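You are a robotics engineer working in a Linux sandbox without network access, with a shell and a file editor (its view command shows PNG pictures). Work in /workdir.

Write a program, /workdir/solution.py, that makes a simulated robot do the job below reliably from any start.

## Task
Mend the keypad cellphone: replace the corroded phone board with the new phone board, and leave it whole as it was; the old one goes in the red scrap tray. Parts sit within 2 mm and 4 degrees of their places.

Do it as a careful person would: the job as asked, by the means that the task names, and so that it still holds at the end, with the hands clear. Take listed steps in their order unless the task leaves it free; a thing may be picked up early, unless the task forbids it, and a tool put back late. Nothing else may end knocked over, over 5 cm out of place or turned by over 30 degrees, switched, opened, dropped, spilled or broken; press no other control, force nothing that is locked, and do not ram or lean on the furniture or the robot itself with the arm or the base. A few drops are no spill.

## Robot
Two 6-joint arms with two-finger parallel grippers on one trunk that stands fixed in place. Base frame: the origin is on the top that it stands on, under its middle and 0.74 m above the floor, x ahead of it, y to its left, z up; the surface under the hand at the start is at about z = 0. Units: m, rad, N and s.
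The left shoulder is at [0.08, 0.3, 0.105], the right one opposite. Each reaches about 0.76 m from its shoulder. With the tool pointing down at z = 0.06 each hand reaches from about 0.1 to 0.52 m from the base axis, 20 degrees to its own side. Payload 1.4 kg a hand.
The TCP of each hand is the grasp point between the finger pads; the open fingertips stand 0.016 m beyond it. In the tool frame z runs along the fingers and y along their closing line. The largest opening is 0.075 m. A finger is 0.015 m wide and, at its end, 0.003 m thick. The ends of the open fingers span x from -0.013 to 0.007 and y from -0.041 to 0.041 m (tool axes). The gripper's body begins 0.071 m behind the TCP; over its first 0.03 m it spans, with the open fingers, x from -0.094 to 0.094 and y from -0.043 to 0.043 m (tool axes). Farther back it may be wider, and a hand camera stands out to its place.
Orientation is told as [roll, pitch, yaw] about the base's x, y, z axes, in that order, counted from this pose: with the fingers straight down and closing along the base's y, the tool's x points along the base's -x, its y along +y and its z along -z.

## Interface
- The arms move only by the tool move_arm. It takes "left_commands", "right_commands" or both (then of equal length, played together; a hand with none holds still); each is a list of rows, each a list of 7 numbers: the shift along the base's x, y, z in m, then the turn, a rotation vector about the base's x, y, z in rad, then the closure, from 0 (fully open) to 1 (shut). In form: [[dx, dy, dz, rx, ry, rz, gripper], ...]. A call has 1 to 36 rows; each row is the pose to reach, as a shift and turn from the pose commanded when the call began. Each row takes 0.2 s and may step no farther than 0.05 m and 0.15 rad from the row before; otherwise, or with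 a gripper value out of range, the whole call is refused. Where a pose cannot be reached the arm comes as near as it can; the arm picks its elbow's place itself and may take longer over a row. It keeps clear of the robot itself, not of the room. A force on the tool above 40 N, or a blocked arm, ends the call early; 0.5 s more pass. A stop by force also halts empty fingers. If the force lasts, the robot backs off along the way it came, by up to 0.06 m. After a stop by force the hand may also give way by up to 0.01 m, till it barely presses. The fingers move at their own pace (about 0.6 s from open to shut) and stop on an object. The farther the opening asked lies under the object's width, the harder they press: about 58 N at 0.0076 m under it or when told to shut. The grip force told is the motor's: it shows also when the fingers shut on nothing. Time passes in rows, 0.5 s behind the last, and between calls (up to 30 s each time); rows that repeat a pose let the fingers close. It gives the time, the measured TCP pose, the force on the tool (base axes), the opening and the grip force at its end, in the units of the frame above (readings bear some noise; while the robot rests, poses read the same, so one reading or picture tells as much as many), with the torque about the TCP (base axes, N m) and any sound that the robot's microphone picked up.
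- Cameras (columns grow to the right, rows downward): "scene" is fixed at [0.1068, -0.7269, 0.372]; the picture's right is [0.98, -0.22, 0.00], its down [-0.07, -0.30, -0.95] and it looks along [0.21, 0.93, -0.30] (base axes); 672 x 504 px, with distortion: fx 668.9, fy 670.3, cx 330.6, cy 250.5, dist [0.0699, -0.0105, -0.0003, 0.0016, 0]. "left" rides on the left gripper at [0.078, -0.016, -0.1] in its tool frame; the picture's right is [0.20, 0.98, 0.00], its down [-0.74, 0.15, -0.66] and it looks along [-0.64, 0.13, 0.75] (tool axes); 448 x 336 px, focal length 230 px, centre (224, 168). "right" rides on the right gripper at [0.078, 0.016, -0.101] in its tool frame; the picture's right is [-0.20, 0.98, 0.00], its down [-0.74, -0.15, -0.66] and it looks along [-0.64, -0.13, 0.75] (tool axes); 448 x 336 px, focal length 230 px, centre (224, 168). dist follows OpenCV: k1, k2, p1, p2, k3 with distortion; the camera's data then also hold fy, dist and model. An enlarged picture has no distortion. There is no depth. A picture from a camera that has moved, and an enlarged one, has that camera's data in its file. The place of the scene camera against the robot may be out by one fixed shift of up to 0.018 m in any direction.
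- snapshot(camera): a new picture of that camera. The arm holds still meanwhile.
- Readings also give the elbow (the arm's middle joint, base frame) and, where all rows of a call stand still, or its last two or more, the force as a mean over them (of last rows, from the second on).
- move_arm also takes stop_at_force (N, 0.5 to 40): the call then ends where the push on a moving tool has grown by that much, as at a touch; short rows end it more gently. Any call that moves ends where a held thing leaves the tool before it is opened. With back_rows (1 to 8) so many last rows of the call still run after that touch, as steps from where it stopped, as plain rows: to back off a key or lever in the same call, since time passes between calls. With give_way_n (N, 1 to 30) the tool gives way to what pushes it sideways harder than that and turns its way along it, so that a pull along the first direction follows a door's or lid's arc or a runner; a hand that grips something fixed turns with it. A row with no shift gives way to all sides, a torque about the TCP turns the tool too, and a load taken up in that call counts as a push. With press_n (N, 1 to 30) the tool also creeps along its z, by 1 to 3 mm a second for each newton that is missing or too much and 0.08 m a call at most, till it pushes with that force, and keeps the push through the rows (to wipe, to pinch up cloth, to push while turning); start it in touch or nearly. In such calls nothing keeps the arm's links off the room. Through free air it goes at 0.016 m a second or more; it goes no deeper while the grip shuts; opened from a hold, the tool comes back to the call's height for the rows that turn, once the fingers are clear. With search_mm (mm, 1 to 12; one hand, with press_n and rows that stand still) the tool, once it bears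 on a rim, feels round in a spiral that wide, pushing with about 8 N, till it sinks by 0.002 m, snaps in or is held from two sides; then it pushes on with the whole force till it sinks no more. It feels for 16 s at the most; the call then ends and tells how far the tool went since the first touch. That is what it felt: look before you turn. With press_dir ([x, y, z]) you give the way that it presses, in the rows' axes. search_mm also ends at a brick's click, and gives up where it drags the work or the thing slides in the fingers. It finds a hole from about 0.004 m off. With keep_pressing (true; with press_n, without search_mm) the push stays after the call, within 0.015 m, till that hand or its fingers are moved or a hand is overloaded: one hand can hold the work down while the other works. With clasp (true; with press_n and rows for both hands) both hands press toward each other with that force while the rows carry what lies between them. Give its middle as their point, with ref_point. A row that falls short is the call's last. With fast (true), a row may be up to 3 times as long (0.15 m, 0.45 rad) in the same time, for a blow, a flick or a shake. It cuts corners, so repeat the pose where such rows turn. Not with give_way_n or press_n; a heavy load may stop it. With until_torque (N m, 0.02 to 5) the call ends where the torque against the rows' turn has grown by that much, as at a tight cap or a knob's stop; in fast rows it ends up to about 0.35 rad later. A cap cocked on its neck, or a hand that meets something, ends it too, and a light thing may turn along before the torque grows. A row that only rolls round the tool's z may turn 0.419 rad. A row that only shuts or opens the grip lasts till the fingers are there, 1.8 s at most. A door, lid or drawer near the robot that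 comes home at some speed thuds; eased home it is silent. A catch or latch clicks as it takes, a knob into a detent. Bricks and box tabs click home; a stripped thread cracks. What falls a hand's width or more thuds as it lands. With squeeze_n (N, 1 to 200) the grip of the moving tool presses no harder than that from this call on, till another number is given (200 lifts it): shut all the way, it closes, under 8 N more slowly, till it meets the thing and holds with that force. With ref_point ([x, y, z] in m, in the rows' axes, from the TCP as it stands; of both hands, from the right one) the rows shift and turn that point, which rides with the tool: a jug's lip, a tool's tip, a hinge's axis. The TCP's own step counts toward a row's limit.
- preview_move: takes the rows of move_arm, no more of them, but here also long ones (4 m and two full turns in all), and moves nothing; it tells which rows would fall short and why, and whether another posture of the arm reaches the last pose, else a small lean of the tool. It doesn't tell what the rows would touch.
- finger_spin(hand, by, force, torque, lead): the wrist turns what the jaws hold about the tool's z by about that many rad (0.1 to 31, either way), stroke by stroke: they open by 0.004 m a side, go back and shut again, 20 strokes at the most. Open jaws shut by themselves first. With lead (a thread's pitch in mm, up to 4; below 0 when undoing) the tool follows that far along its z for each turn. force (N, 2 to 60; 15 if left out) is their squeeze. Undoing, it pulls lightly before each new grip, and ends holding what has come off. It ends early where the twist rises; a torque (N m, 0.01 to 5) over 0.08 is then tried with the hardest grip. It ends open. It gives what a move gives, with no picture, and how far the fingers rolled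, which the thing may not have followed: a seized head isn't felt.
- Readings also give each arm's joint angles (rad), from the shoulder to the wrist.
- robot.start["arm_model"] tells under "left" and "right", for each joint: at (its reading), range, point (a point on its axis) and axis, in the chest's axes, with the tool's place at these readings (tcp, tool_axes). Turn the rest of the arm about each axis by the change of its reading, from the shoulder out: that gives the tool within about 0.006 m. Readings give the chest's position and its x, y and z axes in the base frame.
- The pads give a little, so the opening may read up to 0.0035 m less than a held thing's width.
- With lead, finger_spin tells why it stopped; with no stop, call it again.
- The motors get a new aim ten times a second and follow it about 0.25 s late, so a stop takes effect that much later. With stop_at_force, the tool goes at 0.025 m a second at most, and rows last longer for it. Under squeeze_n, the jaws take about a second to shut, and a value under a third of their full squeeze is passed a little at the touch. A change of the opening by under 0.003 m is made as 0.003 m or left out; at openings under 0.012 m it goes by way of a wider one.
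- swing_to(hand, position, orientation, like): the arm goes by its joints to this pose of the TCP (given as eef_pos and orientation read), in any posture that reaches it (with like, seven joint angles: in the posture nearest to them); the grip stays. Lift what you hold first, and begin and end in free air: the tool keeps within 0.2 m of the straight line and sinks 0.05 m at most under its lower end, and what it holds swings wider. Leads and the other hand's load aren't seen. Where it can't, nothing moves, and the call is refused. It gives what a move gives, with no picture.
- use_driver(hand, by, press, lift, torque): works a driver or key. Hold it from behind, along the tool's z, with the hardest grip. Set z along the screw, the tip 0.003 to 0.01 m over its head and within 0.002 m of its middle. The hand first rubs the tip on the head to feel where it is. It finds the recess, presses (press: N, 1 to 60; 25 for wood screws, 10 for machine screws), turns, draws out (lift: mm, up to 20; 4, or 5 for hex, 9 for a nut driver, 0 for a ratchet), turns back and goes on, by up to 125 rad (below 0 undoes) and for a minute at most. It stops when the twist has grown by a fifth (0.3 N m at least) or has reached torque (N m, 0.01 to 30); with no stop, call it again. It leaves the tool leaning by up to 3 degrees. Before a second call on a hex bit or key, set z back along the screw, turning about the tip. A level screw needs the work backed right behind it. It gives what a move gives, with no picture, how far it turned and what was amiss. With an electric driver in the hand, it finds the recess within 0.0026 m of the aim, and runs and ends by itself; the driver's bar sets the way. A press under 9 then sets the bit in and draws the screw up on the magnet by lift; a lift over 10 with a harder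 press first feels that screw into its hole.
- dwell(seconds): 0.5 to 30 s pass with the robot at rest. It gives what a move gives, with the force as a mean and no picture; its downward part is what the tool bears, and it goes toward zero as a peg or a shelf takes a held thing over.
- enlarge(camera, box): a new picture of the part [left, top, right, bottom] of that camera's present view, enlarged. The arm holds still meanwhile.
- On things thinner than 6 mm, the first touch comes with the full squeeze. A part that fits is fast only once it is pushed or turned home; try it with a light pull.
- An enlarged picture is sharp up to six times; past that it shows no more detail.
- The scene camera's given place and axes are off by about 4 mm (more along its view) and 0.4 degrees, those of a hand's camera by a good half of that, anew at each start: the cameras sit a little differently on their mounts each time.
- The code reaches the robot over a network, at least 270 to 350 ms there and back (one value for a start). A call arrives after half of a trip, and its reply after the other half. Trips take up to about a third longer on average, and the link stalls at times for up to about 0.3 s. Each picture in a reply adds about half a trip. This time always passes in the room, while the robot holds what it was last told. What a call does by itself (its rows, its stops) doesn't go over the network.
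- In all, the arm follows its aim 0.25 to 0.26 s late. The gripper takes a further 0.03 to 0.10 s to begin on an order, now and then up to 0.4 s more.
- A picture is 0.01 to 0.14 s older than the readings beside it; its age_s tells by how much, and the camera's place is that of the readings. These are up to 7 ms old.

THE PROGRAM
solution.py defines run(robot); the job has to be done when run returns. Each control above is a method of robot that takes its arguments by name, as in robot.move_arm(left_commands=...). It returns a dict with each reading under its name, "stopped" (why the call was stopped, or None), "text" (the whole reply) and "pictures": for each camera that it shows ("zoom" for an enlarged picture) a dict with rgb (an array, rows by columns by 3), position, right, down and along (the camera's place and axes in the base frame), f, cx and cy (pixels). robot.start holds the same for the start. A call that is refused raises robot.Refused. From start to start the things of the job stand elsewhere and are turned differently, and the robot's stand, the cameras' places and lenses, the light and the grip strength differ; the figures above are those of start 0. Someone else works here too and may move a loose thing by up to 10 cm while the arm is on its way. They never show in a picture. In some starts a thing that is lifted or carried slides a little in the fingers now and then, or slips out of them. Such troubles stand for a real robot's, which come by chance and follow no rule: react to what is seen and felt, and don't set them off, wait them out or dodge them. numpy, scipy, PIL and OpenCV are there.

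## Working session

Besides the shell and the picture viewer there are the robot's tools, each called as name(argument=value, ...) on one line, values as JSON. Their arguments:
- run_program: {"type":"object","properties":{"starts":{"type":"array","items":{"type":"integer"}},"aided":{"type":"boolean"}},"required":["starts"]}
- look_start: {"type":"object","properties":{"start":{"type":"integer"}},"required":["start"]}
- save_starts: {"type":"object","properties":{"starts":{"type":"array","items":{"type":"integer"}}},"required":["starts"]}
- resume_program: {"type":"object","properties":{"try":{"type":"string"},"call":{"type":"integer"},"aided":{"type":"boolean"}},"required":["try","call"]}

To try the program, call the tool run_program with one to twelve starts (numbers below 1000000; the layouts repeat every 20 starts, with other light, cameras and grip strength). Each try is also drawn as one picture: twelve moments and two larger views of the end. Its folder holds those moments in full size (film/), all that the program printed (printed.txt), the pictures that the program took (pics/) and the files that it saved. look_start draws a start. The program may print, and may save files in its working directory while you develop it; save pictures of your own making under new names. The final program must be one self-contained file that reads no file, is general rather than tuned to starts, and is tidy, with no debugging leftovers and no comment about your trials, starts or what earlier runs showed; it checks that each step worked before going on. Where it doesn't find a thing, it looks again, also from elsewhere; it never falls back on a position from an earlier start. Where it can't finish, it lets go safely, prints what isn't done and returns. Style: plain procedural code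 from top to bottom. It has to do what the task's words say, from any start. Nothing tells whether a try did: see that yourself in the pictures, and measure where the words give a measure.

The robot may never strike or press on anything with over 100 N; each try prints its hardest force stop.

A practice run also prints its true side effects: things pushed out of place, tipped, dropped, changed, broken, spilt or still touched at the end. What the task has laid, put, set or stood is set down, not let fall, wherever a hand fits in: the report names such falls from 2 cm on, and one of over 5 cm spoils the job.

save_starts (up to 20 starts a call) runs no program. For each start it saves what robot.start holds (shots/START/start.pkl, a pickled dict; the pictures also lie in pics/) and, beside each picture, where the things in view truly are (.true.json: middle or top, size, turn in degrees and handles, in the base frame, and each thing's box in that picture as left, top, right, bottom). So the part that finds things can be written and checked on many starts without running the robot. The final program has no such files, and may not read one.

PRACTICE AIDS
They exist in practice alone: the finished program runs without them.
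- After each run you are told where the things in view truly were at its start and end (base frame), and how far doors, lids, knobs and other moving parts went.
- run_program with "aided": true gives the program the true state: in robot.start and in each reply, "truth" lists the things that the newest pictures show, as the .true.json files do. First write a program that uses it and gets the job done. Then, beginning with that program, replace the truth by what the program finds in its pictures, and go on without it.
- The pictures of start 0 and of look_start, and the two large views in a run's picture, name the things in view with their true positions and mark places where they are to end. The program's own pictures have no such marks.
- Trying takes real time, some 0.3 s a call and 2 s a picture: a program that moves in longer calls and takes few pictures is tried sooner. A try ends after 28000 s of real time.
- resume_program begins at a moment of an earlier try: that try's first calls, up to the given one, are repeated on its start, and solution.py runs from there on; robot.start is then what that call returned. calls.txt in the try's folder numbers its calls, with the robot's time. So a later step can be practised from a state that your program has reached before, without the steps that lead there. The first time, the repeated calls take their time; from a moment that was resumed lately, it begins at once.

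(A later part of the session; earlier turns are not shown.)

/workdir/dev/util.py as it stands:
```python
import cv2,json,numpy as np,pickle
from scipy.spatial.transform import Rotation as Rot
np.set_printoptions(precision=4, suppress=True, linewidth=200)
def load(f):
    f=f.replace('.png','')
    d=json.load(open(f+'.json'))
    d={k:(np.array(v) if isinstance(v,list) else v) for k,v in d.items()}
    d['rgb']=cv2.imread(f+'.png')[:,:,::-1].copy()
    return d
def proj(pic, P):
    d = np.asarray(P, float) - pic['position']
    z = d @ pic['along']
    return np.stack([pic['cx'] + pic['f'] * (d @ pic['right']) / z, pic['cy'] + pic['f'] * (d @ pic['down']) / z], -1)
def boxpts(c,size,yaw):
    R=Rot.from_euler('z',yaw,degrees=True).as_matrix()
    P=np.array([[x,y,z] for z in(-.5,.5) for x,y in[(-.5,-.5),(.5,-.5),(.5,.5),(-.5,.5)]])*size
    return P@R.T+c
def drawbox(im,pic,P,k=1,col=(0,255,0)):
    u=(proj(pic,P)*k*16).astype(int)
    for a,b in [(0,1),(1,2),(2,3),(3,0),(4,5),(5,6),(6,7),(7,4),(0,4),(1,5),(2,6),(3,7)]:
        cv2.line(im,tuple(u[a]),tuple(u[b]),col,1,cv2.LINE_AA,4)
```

View /workdir/pics/a.png

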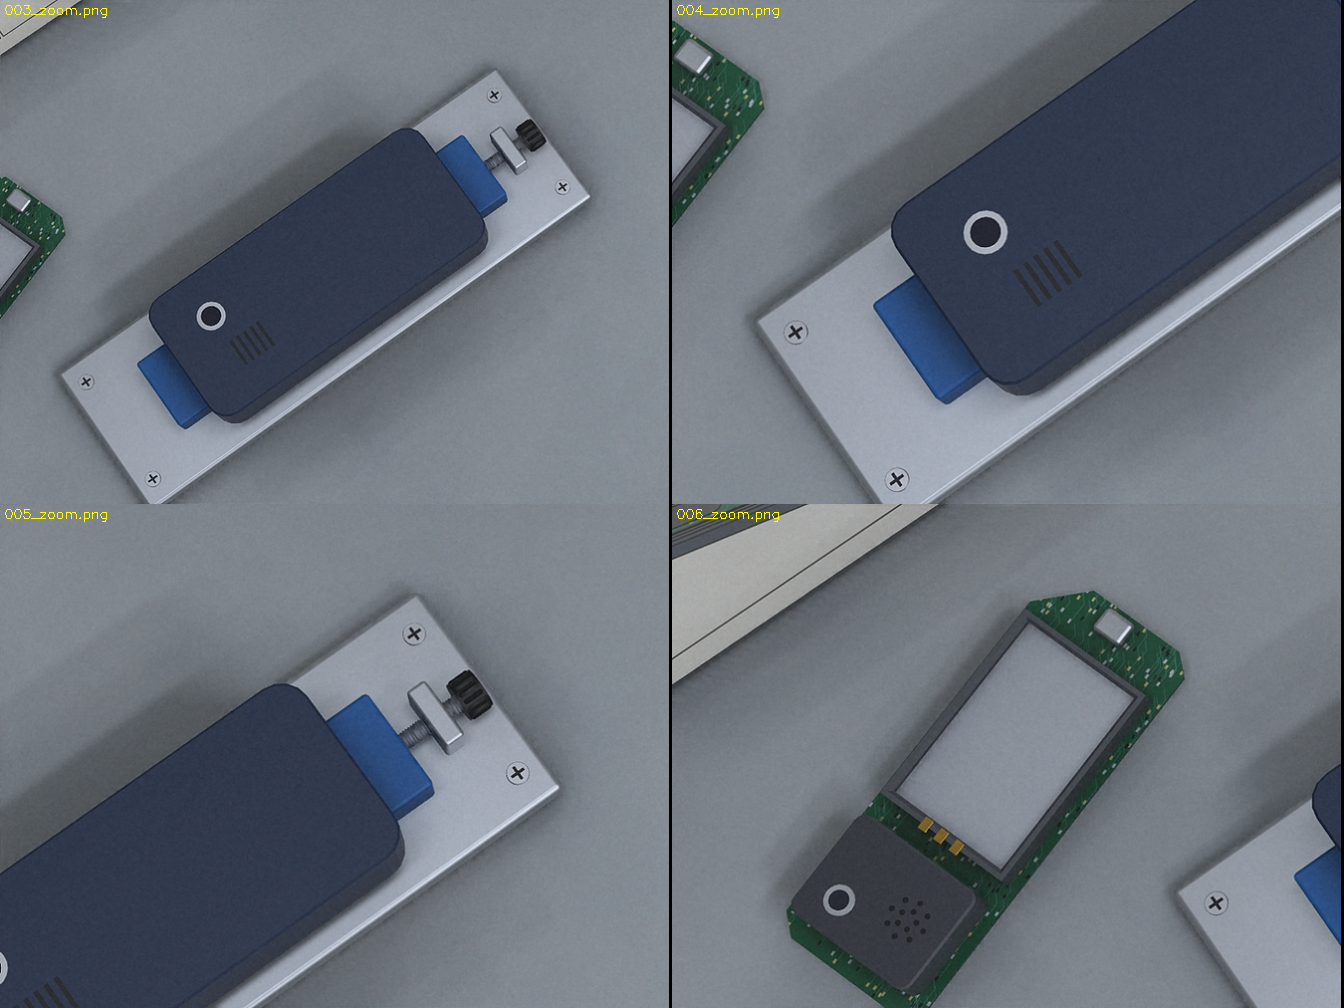

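```bash
cd /workdir/dev; cat >> util.py <<'EOF'
def ortho(pic,R,t,z,xr,yr,k=7,grid=True,gain=1.0):
    """object frame mm; R,t object->base (t in m)"""
    xs=np.arange(xr[0]*k,xr[1]*k)/k; ys=np.arange(yr[1]*k,yr[0]*k,-1)/k
    X,Y=np.meshgrid(xs,ys)
    P=np.stack([X,Y,np.full_like(X,z)],-1)/1000@R.T+t
    u=(proj(pic,P)-.5).astype(np.float32)
    im=cv2.remap(pic['rgb'][:,:,::-1].copy(),u[...,0],u[...,1],cv2.INTER_CUBIC)
    im=np.clip(im*float(gain),0,255).astype(np.uint8)
    if grid:
        o=im.copy()
        for x in range(int(np.ceil(xr[0]/10))*10,xr[1],10):
            c=int(round((x-xr[0])*k)); cv2.line(o,(c,0),(c,o.shape[0]),(0,255,255),1); cv2.putText(im,str(x),(c+2,12),0,.4,(0,0,255),1); cv2.putText(o,str(x),(c+2,12),0,.4,(0,0,255),1)
        for y in range(int(np.ceil(yr[0]/10))*10,yr[1],10):
            c=int(round((yr[1]-y)*k)); cv2.line(o,(0,c),(o.shape[1],c),(0,255,255),1); cv2.putText(im,str(y),(2,c-2),0,.4,(0,0,255),1); cv2.putText(o,str(y),(2,c-2),0,.4,(0,0,255),1)
        im=cv2.addWeighted(im,.75,o,.25,0)
    return im
def Rz(d): return Rot.from_euler('z',d,degrees=True).as_matrix()
def back(pic,u,z):
    u=np.asarray(u,float)
    d=pic['along']+np.multiply.outer((u[...,0]-pic['cx'])/pic['f'],pic['right'])+np.multiply.outer((u[...,1]-pic['cy'])/pic['f'],pic['down'])
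    return pic['position']+d*((z-pic['position'][2])/d[...,2])[...,None]
EOF
python3 -c "
from util import *
p=load('../runs/006_start4/pics/003_zoom')
scr=np.array([[86.5,382],[153,479],[495,95],[563,187]])+.5
P=back(p,scr,0.005); print(P, P.mean(0), np.linalg.norm(P[0]-P[1]),np.linalg.norm(P[0]-P[2]))
t=np.array([*P.mean(0)[:2],0]); off=t-[.375,.08,0]
a=ortho(p,Rz(-90),t,5,(-110,110),(-40,40),k=6)
b=ortho(p,Rz(-90),t,35,(-110,110),(-40,40),k=6)
cv2.imwrite('../pics/a.png',np.vstack([a,b]))
p=load('../runs/006_start4/pics/006_zoom')
t=np.array([.458,.208,0])+off
cv2.imwrite('../pics/b.png',np.vstack([ortho(p,Rz(-72),t,z,(-65,65),(-27,27),k=9,gain=1.3) for z in (1.5,6,13)]))
"
```

```text
[[ 0.395   0.1844  0.005 ]
 [ 0.3492  0.1844  0.005 ]
 [ 0.395  -0.0067  0.005 ]
 [ 0.3493 -0.0065  0.005 ]] [0.3721 0.0889 0.005 ] 0.045769371419939676 0.19108657329414558
```

View /workdir/pics/a.png

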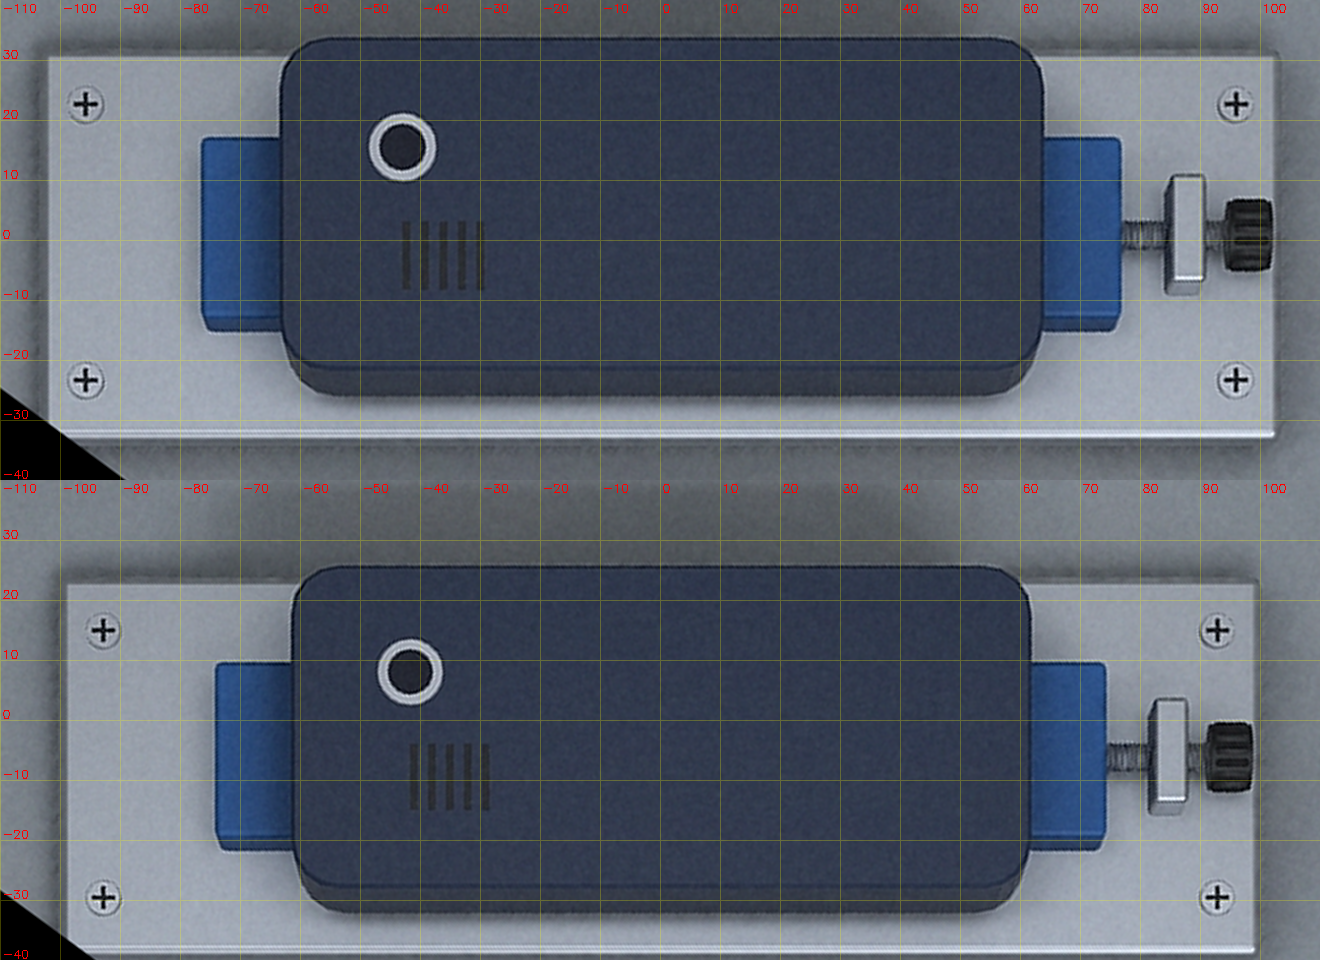

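View /workdir/pics/b.png

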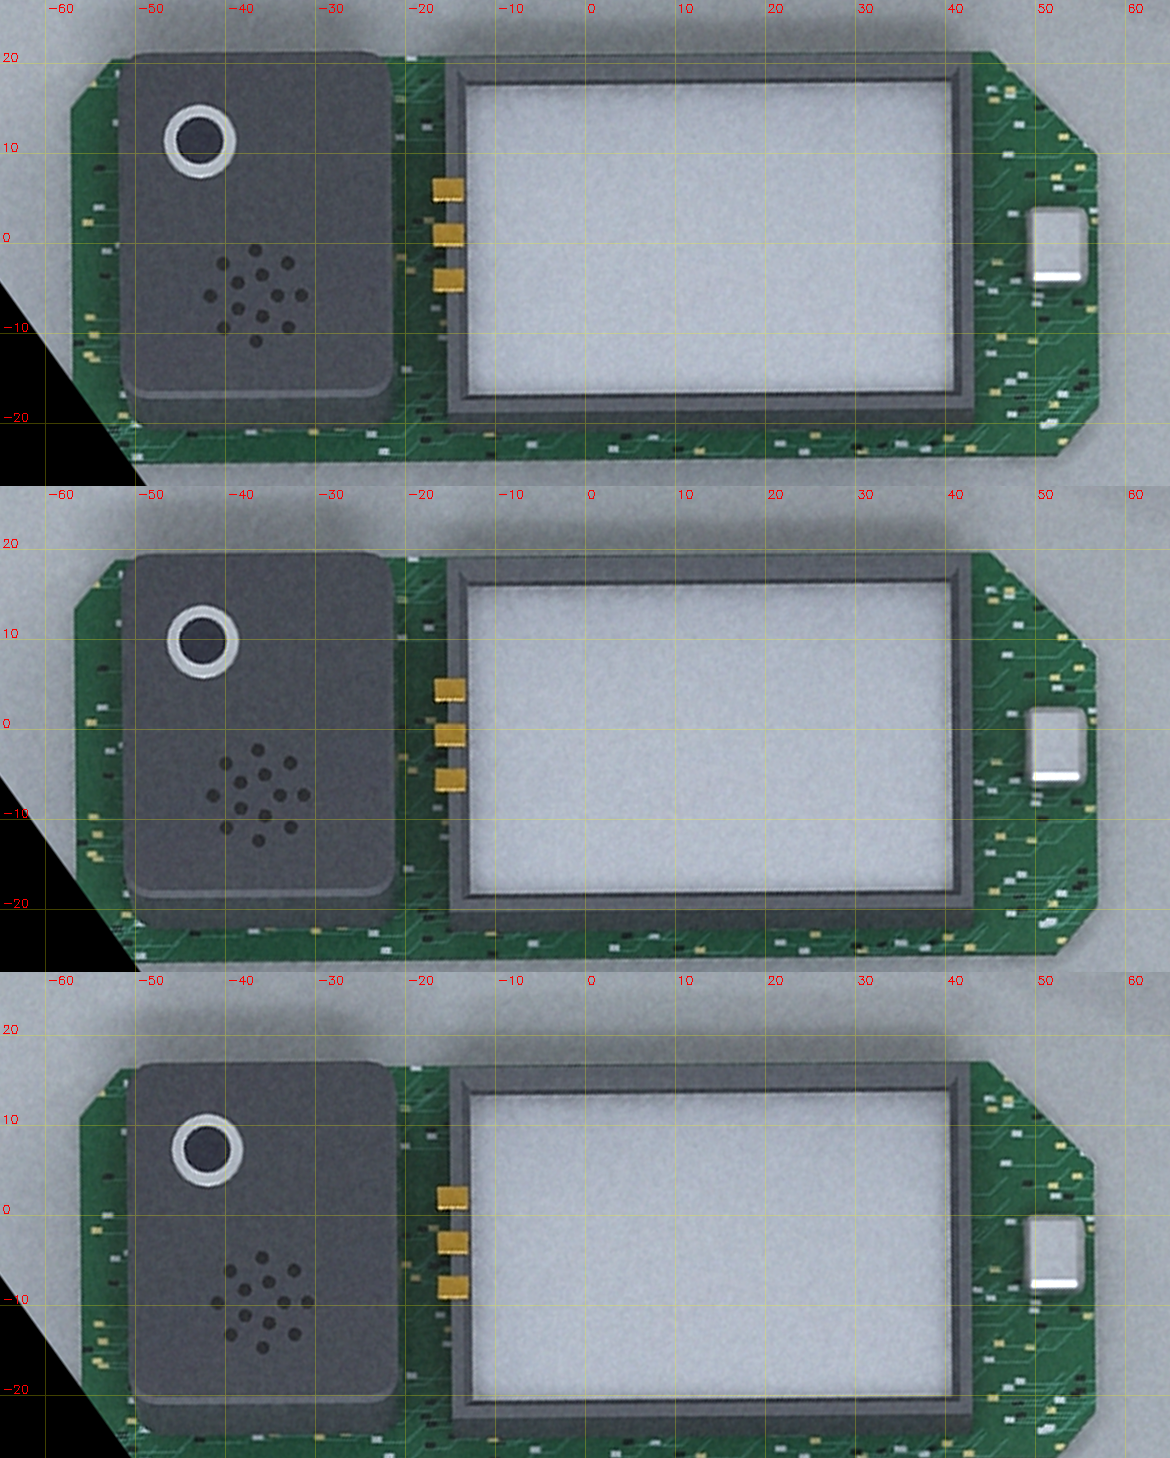

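```bash
cd /workdir/dev; cat > fit0.py <<'EOF'
import numpy as np, cv2
from scipy.spatial.transform import Rotation as Rot
from scipy.spatial import ConvexHull
MM=0.001
def frame(R=np.eye(3), p=(0,0,0)):
    T=np.eye(4); T[:3,:3]=R; T[:3,3]=p; return T
def flat(x,y,z=0.0,yaw=0.0):
    return frame(Rot.from_euler('z',yaw).as_matrix(),(x,y,z))
def inv(T):
    return frame(T[:3,:3].T,-T[:3,:3].T@T[:3,3])
def apply(T,P):
    return np.asarray(P)@T[:3,:3].T+T[:3,3]
def twist(v):
    return frame(Rot.from_rotvec(v[3:]).as_matrix(),v[:3])
def untwist(T):
    return np.r_[T[:3,3],Rot.from_matrix(T[:3,:3]).as_rotvec()]
def camera_pose(pic):
    R=np.column_stack([pic['right'],pic['down'],pic['along']])
    return frame(Rot.from_matrix(R).as_matrix(),pic['position'])
def pixels(pic,Pc):
    return Pc[...,:2]/Pc[...,2:]*pic['f']+[pic['cx']-.5,pic['cy']-.5]
def rounded(x0,x1,y0,y1,r,n=4):
    if r==0: return np.array([(x1,y0),(x1,y1),(x0,y1),(x0,y0)],float)
    out=[]
    for k,(x,y) in enumerate([(x1-r,y0+r),(x1-r,y1-r),(x0+r,y1-r),(x0+r,y0+r)]):
        a=(k-1+np.linspace(0,1,n+1))*np.pi/2
        out+=list(np.c_[x+r*np.cos(a),y+r*np.sin(a)])
    return np.array(out)
def circle(x,y,r,n=16):
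    a=np.arange(n)*2*np.pi/n
    r=r/np.cos(np.pi/n)
    return np.c_[x+r*np.cos(a),y+r*np.sin(a)]
def edge(poly,z,sign=0,step=2.0,counts=None,margin=0.0):
    out=[]
    cs=[]
    for i,(a,b) in enumerate(zip(poly,np.roll(poly,-1,0))):
        L=np.linalg.norm(b-a)
        n=counts[i] if counts is not None else max(1,int(L/step))
        cs.append(n)
        for s in (np.arange(n)+.5)/n:
            out.append([*(a+s*(b-a))*MM,z*MM,*(b-a)/L,0,sign])
    return np.array(out),cs
def solid(poly,z0,z1):
    P=np.vstack([np.c_[poly,np.full(len(poly),z)] for z in (z0,z1)])*MM
    return hull(P)
def hull(P):
    return np.unique(ConvexHull(P).equations.round(7),axis=0)
def hidden(P,eye,solids,grow):
    out=np.zeros(len(P),bool)
    for H in solids:
        a=P@H[:,:3].T+H[:,3]-grow
        b=H[:,:3]@eye+H[:,3]-grow
        with np.errstate(all='ignore'):
            t=a/(a-b)
        lo=np.where((a>0)&(b<=0),t,0).max(1)
        hi=np.where((a<=0)&(b>0),t,1).min(1)
        out|=(lo<hi)&~((a>0)&(b>0)).any(1)
    return out
def features(pic,blur=0.8):
    im=np.log(pic['rgb'].astype(np.float32)+25)
    return cv2.GaussianBlur(im,(0,0),blur)
def search(pic,img,T,E,reach,maskfn=None):
    Pc=apply(T,E[:,:3]); u=pixels(pic,Pc)
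    t=pixels(pic,apply(T,E[:,:3]+1e-4*E[:,3:6]))-u
    t/=np.linalg.norm(t,axis=1,keepdims=True)
    n=np.c_[t[:,1],-t[:,0]]   # inward
    s=np.arange(-reach-1.5,reach+1.6,.5)
    prof=0
    for w in(-1.2,0,1.2):
        q=(u[:,None]+s[None,:,None]*n[:,None]+w*t[:,None]).astype(np.float32)
        prof=prof+cv2.remap(img,q[...,0],q[...,1],cv2.INTER_CUBIC,borderMode=cv2.BORDER_REPLICATE)/3
    d=(prof[:,2:]-prof[:,:-2]); s=s[1:-1]
    g=np.linalg.norm(d,axis=2)/np.sqrt(3)
    ok=(E[:,6,None]*d.sum(2)>=0)
    peak=(g[:,1:-1]>=g[:,:-2])&(g[:,1:-1]>g[:,2:])&ok[:,1:-1]&(g[:,1:-1]>0.025)
    den=g[:,:-2]-2*g[:,1:-1]+g[:,2:]
    pos=s[1:-1]+0.25*(g[:,:-2]-g[:,2:])/np.minimum(den,-1e-9)
    return u,n,np.where(peak,pos,0),np.where(peak,np.minimum(g[:,1:-1],0.15)/0.15,0)
def visible(pic,T,E,solids,blockers=()):
    eye=inv(T)[:3,3]
    Pc=apply(T,E[:,:3]); u=pixels(pic,Pc)
    h,w=pic['rgb'].shape[:2]
    ok=(Pc[:,2]>0.02)&(u[:,0]>3)&(u[:,1]>3)&(u[:,0]<w-4)&(u[:,1]<h-4)
    ok&=~hidden(E[:,:3],eye,solids,-0.00025)
    for Tb,sol,grow in blockers:
        ok&=~hidden(apply(inv(Tb),Pc),inv(Tb)[:3,3],sol,grow)
    return ok
def fit(pic,T,E0,solids,blockers=(),reaches=(14,8,4,2.5,2),prior=(0.02,0.15),ret=False):
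    img=features(pic); T0=T.copy()
    W0=np.diag([prior[0]**-2]*3+[prior[1]**-2]*3)
    for reach in reaches:
        vis=visible(pic,T,E0,solids,blockers); E=E0[vis]
        if len(E)<10: return None
        u,n,pos,st=search(pic,img,T,E,reach)
        for it in range(6):
            sig=max(reach*0.6*0.7**it,0.6)
            Pc=apply(T,E[:,:3])
            cur=((pixels(pic,Pc)-u)*n).sum(1)
            r=pos-cur[:,None]
            sc=st*np.exp(-.5*(r/sig)**2)
            k=sc.argmax(1); i=np.arange(len(E))
            r=r[i,k]; w=sc[i,k]
            gc=pic['f']/Pc[:,2:]*np.c_[n,-(n*Pc[:,:2]).sum(1)/Pc[:,2]]
            go=gc@T[:3,:3]
            J=np.c_[go,np.cross(E[:,:3],go)]
            H=(J.T*w)@J/sig**2/4+W0
            v=np.linalg.solve(H,(J.T*w)@r/sig**2/4-W0@untwist(inv(T0)@T))
            T=T@twist(v)
    good=(np.abs(r)<1.0)&(w>0.05)
    out=dict(T=T,share=good.mean(),n=int(good.sum()),rms=np.sqrt((w*r*r).sum()/w.sum()),sd=np.sqrt(np.diag(np.linalg.inv(H))))
    if ret: out.update(idx=np.where(vis)[0],u=u+n*(pos[i,k])[:,None],nn=n,w=w,good=good)
    return out
def overlay(pic,T,E,solids,blockers=(),k=2,res=None,gain=1.3,im=None):
    if im is None:
        im=cv2.resize(pic['rgb'][:,:,::-1],None,fx=k,fy=k,interpolation=cv2.INTER_CUBIC)
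        im=np.clip(255*(im/255.)**(1/gain),0,255).astype(np.uint8)
    vis=visible(pic,T,E,solids,blockers)
    good=np.ones(len(E),bool)
    if res is not None: good[:]=False; good[res['idx'][res['good']]]=True
    for p,g in zip((pixels(pic,apply(T,E[vis,:3]))+.5)*k-.5,good[vis]):
        cv2.circle(im,tuple((p*16).astype(int)),14,(0,255,0) if g else (0,0,255),-1,cv2.LINE_AA,4)
    return im
EOF
cat > models0.py <<'EOF'
from fit0 import *
D=dict(plx=102,ply=31.5,plz=4,scx=96,scy=23,scr=3,scz=4.6,jx=76,jy=15,jz=17,cvx=62,cvy=27,cvr=8,cvz=34.5,cvz0=14,cvtop=35,
 clx=-42,cly=10,clo=5.4,cli=3.7,clz=35.2,
 pcx=57,pcy=22.5,pcc=5,pck=11.5,pcz=1.3,spx0=-51.5,spx1=-21.5,spy=19,spr=3,spz=12.6,blx=-42,bly=10,blo=4,bli=2.6,blz=13.2,
 frx0=-15.3,frx1=42.9,fry=19.8,frz=6.5,flx0=-13,flx1=40.5,fly=17.4,flz=3,gx0=-16.8,gx1=-13.4,gw=1.25,gy=5,gz=6.8)
CNT={}
def E_(name,poly,z,sign=0,step=2.0):
    e,c=edge(poly,z,sign,step,CNT.get(name)); CNT[name]=c
    return e
def pcb(d):
    x,y,c,k=d['pcx'],d['pcy'],d['pcc'],d['pck']
    return np.array([(x-c,-y),(x,-y+c),(x,y-k),(x-k,y),(-x+c,y),(-x,y-c),(-x,-y+c),(-x+c,-y)])
def rig(d):
    pl=rounded(-d['plx'],d['plx'],-d['ply'],d['ply'],0)
    E=[]
    for sx in(-1,1):
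        for sy in(-1,1):
            x,y=sx*d['scx'],sy*d['scy']
            E.append(E_('scr',circle(x,y,d['scr'],12),d['scz'],0))
    jw=rounded(-d['jx'],d['jx'],-d['jy'],d['jy'],0)
    E+=[E_('jaw',jw,d['jz'],-1,1.5),E_('jawb',jw,d['plz'],-1,1.5),E_('pl',pl,d['plz']-.5,1,3)]
    cv=rounded(-d['cvx'],d['cvx'],-d['cvy'],d['cvy'],d['cvr'])
    E+=[E_('cvb',cv,d['cvz0'],-1),E_('cv',cv,d['cvz'],-1),E_('clo',circle(d['clx'],d['cly'],d['clo']),d['clz'],1),E_('cli',circle(d['clx'],d['cly'],d['cli']),d['clz'],-1)]
    S=[solid(pl,0,d['plz']-.5),solid(jw,0,d['jz']),solid(cv,d['cvz0'],d['cvz'])]
    return np.vstack(E),S
def board(d):
    p=pcb(d); sp=rounded(d['spx0'],d['spx1'],-d['spy'],d['spy'],d['spr'],2); fr=rounded(d['frx0'],d['frx1'],-d['fry'],d['fry'],0)
    fl=rounded(d['flx0'],d['flx1'],-d['fly'],d['fly'],0)
    E=[E_('pcb',p,d['pcz'],-1),E_('sp',sp,d['spz']),E_('blo',circle(d['blx'],d['bly'],d['blo']),d['blz'],1),E_('bli',circle(d['blx'],d['bly'],d['bli']),d['blz'],-1),
       E_('fr',fr,d['frz']),E_('fl',fl,d['flz'],1)]
    for y in(-1,0,1): E.append(E_('g',rounded(d['gx0'],d['gx1'],y*d['gy']-d['gw'],y*d['gy']+d['gw'],0),d['gz'],1,1.2))
    S=[solid(p,0,d['pcz']),solid(sp,0,d['spz'])]
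    for b in [(d['frx0'],d['flx0'],-d['fry'],d['fry']),(d['flx1'],d['frx1'],-d['fry'],d['fry']),(d['frx0'],d['frx1'],-d['fry'],-d['fly']),(d['frx0'],d['frx1'],d['fly'],d['fry'])]:
        S.append(solid(rounded(*b,0),0,d['frz']-.8))
    return np.vstack(E),S
def coarse(pic,T,E,S,blockers=(),rng=60):
    """search image shifts (camera rotations) for best edge support"""
    img=features(pic,1.5)
    gx=cv2.Sobel(img,cv2.CV_32F,1,0).mean(2)/8; gy=cv2.Sobel(img,cv2.CV_32F,0,1).mean(2)/8
    best=[]
    for dz in(-.1,-.05,0,.05,.1):
      for yaw in(-.08,-.04,0,.04,.08):
        T1=T@flat(0,0,0,yaw); T1[:3,3]*=1+dz
        e=E[visible(pic,T1,E,S,blockers)]
        u=pixels(pic,apply(T1,e[:,:3])); t=pixels(pic,apply(T1,e[:,:3]+1e-4*e[:,3:6]))-u
        t/=np.linalg.norm(t,axis=1,keepdims=True); n=np.c_[t[:,1],-t[:,0]]
        sh=np.stack(np.meshgrid(*[np.arange(-rng,rng+1,2.)]*2),-1).reshape(-1,2)
        q=(u[None]+sh[:,None]).astype(np.float32)
        g=cv2.remap(gx,q[...,0],q[...,1],0)*n[:,0]+cv2.remap(gy,q[...,0],q[...,1],0)*n[:,1]
        sc=np.clip(np.where(e[:,6]==0,np.abs(g),g*e[:,6]),0,0.06).mean(1)
        k=sc.argmax(); d=sh[k]/pic['f']
        best.append((sc[k],frame(Rot.from_rotvec([-d[1],d[0],0]).as_matrix())@T1))
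    return max(best,key=lambda b:b[0])[1]
EOF
cat > t1.py <<'EOF'
from util import load
from models0 import *
import pickle
V=[]
for run,y,fs in [('005_start0',.03,['005_left','010_left','006_zoom']),('006_start4',.08,['003_zoom','004_zoom','005_zoom','010_left','011_zoom','013_left','014_zoom','017_left','018_zoom']),('004_start15',.08,['004_zoom'])]:
    for f in fs: V.append(('rig',f'../runs/{run}/pics/{f}',flat(.375,y,0,-np.pi/2)))
for run,b,fs in [('005_start0',(.285,.206,59),['016_zoom','021_zoom']),('006_start4',(.458,.208,-72),['006_zoom','021_zoom','025_zoom','028_zoom','032_zoom']),('004_start15',(.502,.358,25),['003_zoom'])]:
    for f in fs: V.append(('board',f'../runs/{run}/pics/{f}',flat(b[0],b[1],0,np.radians(b[2]))))
ims=[];out=[]
for name,f,W in V:
    p=load(f); E,S=globals()[name](D)
    T=inv(camera_pose(p))@W
    T=coarse(p,T,E,S,rng=40 if p['f']<300 else 70)
    r=fit(p,T,E,S,ret=True,reaches=(10,8,4,2.5,2),prior=(0.02,0.1) if p['f']<1500 else (0.01,0.01))
    C=W@inv(r['T']); err=untwist(C@inv(camera_pose(p)))
    print(f[-25:],name,round(r['share'],2),r['n'],round(r['rms'],2),'cam dp',((C[:3,3]-p['position'])*1000).round(1),'drot',np.degrees(err[3:]).round(2))
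    im=overlay(p,r['T'],E,S,res=r); im=cv2.resize(im,(672,504),interpolation=cv2.INTER_AREA); ims.append(im)
    out.append((name,f,r['T']))
pickle.dump(out,open('views1.pkl','wb'))
sel=[ims[i] for i in (1,7,11,12,14,17)]
cv2.imwrite('../pics/a.png',np.vstack([np.hstack(sel[i:i+2]) for i in (0,2,4)]))
EOF
python3 t1.py
```

```text
/005_start0/pics/005_left rig 0.6 258 0.36 cam dp [30.3  8.8  4.2] drot [ 2.54  5.81 -5.1 ]
/005_start0/pics/010_left rig 0.67 258 0.42 cam dp [30.6  6.7  5.7] drot [ 3.66  6.97 -5.37]
/005_start0/pics/006_zoom rig 0.58 190 0.4 cam dp [31.2  2.8  6. ] drot [ 4.08  5.93 -5.5 ]
/006_start4/pics/003_zoom rig 0.8 423 0.36 cam dp [-2.6  1.4 -0. ] drot [-0.59 -0.38 -0.14]
/006_start4/pics/004_zoom rig 0.76 259 0.35 cam dp [-2.2  5.4 -0.2] drot [-0.81 -0.35 -0.2 ]
/006_start4/pics/005_zoom rig 0.75 201 0.33 cam dp [-1.7 -6.8 -0.6] drot [-0.12 -0.33 -0.07]
/006_start4/pics/010_left rig 0.72 286 0.32 cam dp [-6.1  5.  -0.5] drot [-0.29 -1.69 -1.48]
/006_start4/pics/011_zoom rig 0.7 263 0.3 cam dp [-4.6  3.9 -0.7] drot [-0.14 -1.39 -1.7 ]
/006_start4/pics/013_left rig 0.58 294 0.29 cam dp [41.4 -0.2  8.3] drot [ 0.12 11.22 -2.21]
/006_start4/pics/014_zoom rig 0.64 314 0.23 cam dp [-8.5  0.9 -3.1] drot [ 0.01 -2.09 -2.14]
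/006_start4/pics/017_left rig 0.71 362 0.26 cam dp [-12.3  -2.7  -5.7] drot [ 0.38 -2.82 -2.2 ]
/006_start4/pics/018_zoom rig 0.64 320 0.25 cam dp [-9.7  0.1 -4. ] drot [-0.27 -2.07 -2.38]
004_start15/pics/004_zoom rig 0.47 270 0.26 cam dp [ 44.8  27.  -10.7] drot [0.72 0.75 1.15]
/005_start0/pics/016_zoom board 0.68 280 0.48 cam dp [25.  12.8 -8.4] drot [-1.32  4.98 -5.2 ]
/005_start0/pics/021_zoom board 0.61 253 0.43 cam dp [21.1  1.4 -3. ] drot [ 1.51  4.7  -5.12]
/006_start4/pics/006_zoom board 0.65 263 0.3 cam dp [4.2 3.9 0.8] drot [-0.55  0.05 -0.61]
/006_start4/pics/021_zoom board 0.68 293 0.41 cam dp [-0.7  3.1 -0.5] drot [-0.74  0.29 -2.66]
/006_start4/pics/025_zoom board 0.55 198 0.45 cam dp [-15.7  -7.  -10.8] drot [ 2.6  -5.48 -2.41]
/006_start4/pics/028_zoom board 0.52 188 0.5 cam dp [  1.  -13.2  -4. ] drot [ 3.58  1.43 -2.45]
/006_start4/pics/032_zoom board 0.64 266 0.49 cam dp [ 5.1 -3.7 -0.6] drot [ 0.24  2.25 -2.4 ]
004_start15/pics/003_zoom board 0.37 111 0.51 cam dp [-34.2 103.2  -5.4] drot [-0.58 -0.27 -4.2 ]
```

View /workdir/pics/a.png

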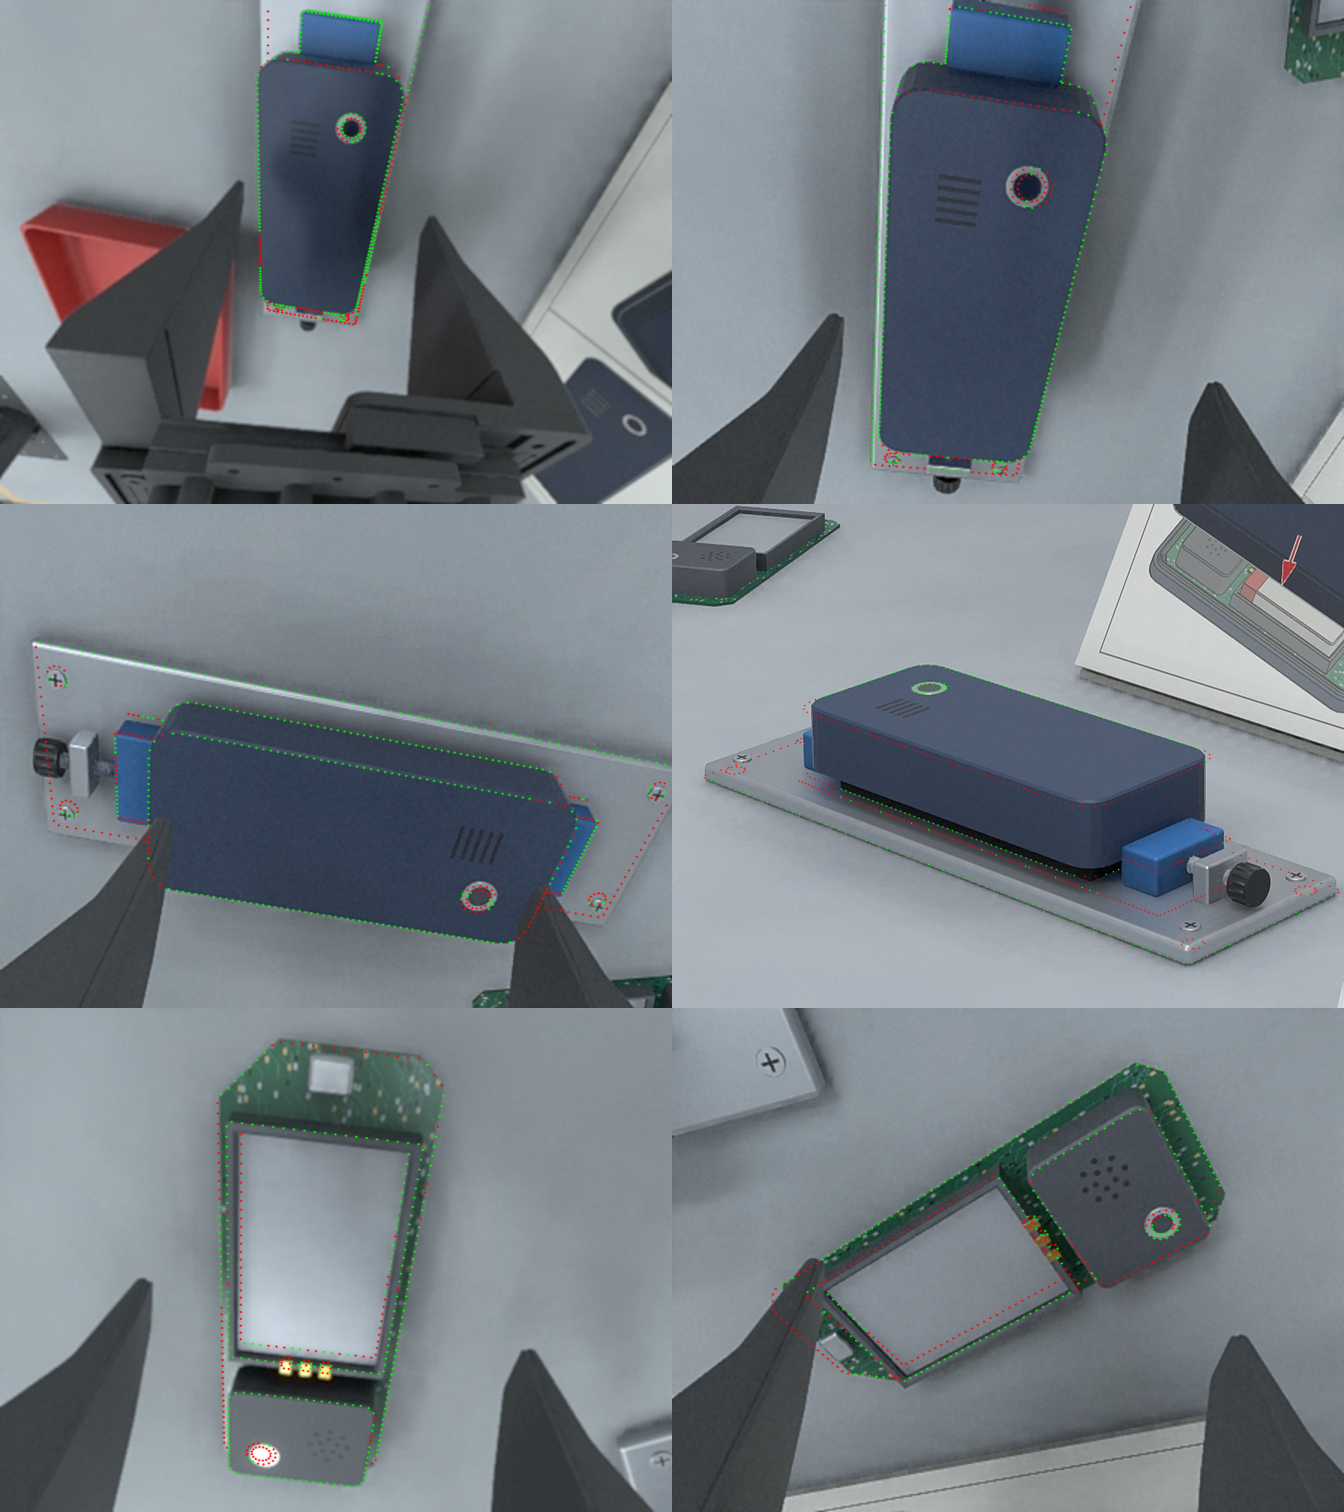

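```bash
cd /workdir/dev; cat > t2.py <<'EOF'
from util import load
from models0 import *
from scipy.optimize import least_squares
def tri(p,W,known,unk):
    T0=inv(camera_pose(p))@W
    f=lambda v: np.r_[(pixels(p,apply(T0@flat(*v),np.array([k[0] for k in known])*MM))-[k[1] for k in known]).ravel(), v[:3]*30, v[3]*300]
    r=least_squares(f,np.zeros(4)); print(r.x,r.fun.round(1)); T=T0@flat(*r.x)
    for name,xy,u in unk:
        r=least_squares(lambda z:pixels(p,apply(T,np.array([*xy,z[0]])*MM))-u,[5.]); print(name,r.x.round(2),r.fun.round(1))
    return T
p=load('../runs/004_start15/pics/004_zoom')
T1=tri(p,flat(.375,.08,0,-np.pi/2),[((-42,10,35.2),(257,185)),((102,-31.5,0),(516,463)),((-102,-31.5,0),(33,278)),((102,31.5,0),(665,392))],
 [('scr',(-96,-23),(70,255)),('scr',(96,-23),(519,423)),('scr',(96,23),(624,373)),('jaw',(76,-15),(487,357)),('jaw',(76,15),(552,327)),('jawb',(76,-15),(487,394)),('cvb',(59.7,-24.7),(418,365)),('cvt',(59.7,-24.7),(418,299))])
p2=load('../runs/004_start15/pics/003_zoom')
T2=tri(p2,flat(.502,.358,0,np.radians(25)),[((-42,10,13.2),(212,256)),((-57,17.5,1.2),(150,330)),((-57,-17.5,1.2),(303,344)),((-52,-22.5,1.2),(333,340)),((52,-22.5,1.2),(532,197))],
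 [('fr',(42.9,19.8),(339,161)),('fr',(42.9,-19.8),(502,175)),('fr',(-15.3,-19.8),(394,250)),('frb',(-15.3,-19.8),(394,281)),('fl',(40.5,17.4),(343,174))])
import pickle; pickle.dump((T1,T2),open('side.pkl','wb'))
cv2.imwrite('../pics/a.png',cv2.resize(np.clip(255*(p2['rgb'][140:370,110:560,::-1]/255.)**.6,0,255).astype(np.uint8),None,fx=3,fy=3,interpolation=cv2.INTER_CUBIC))
EOF
python3 t2.py
```

```text
[ 0.0249 -0.0111  0.0023  0.0041] [ 0.8 -2.7  1.7  1.2  0.2 -0.3 -2.7  1.5  0.7 -0.3  0.1  1.2]
scr [6.68] [-4.4  0.2]
scr [7.39] [2.7 0. ]
scr [7.31] [3.7 0. ]
jaw [18.58] [-0.1 -0. ]
jaw [18.3] [4.5 0. ]
jawb [7.44] [-0.1 -0. ]
cvb [14.6] [ 2.9 -0. ]
cvt [34.42] [ 2.5 -0. ]
[ 0.0011 -0.0097 -0.0058  0.0018] [-0.5 -0.2 -1.3 -1.5 -0.4 -0.   2.1 -1.1  0.2  3.   0.  -0.3 -0.2  0.5]
fr [9.24] [ 2.  -0.1]
fr [9.4] [ 2.  -0.1]
fr [9.26] [ 1.6 -0. ]
frb [2.37] [ 2.5 -0.1]
fl [7.1] [ 3.6 -0.1]
```

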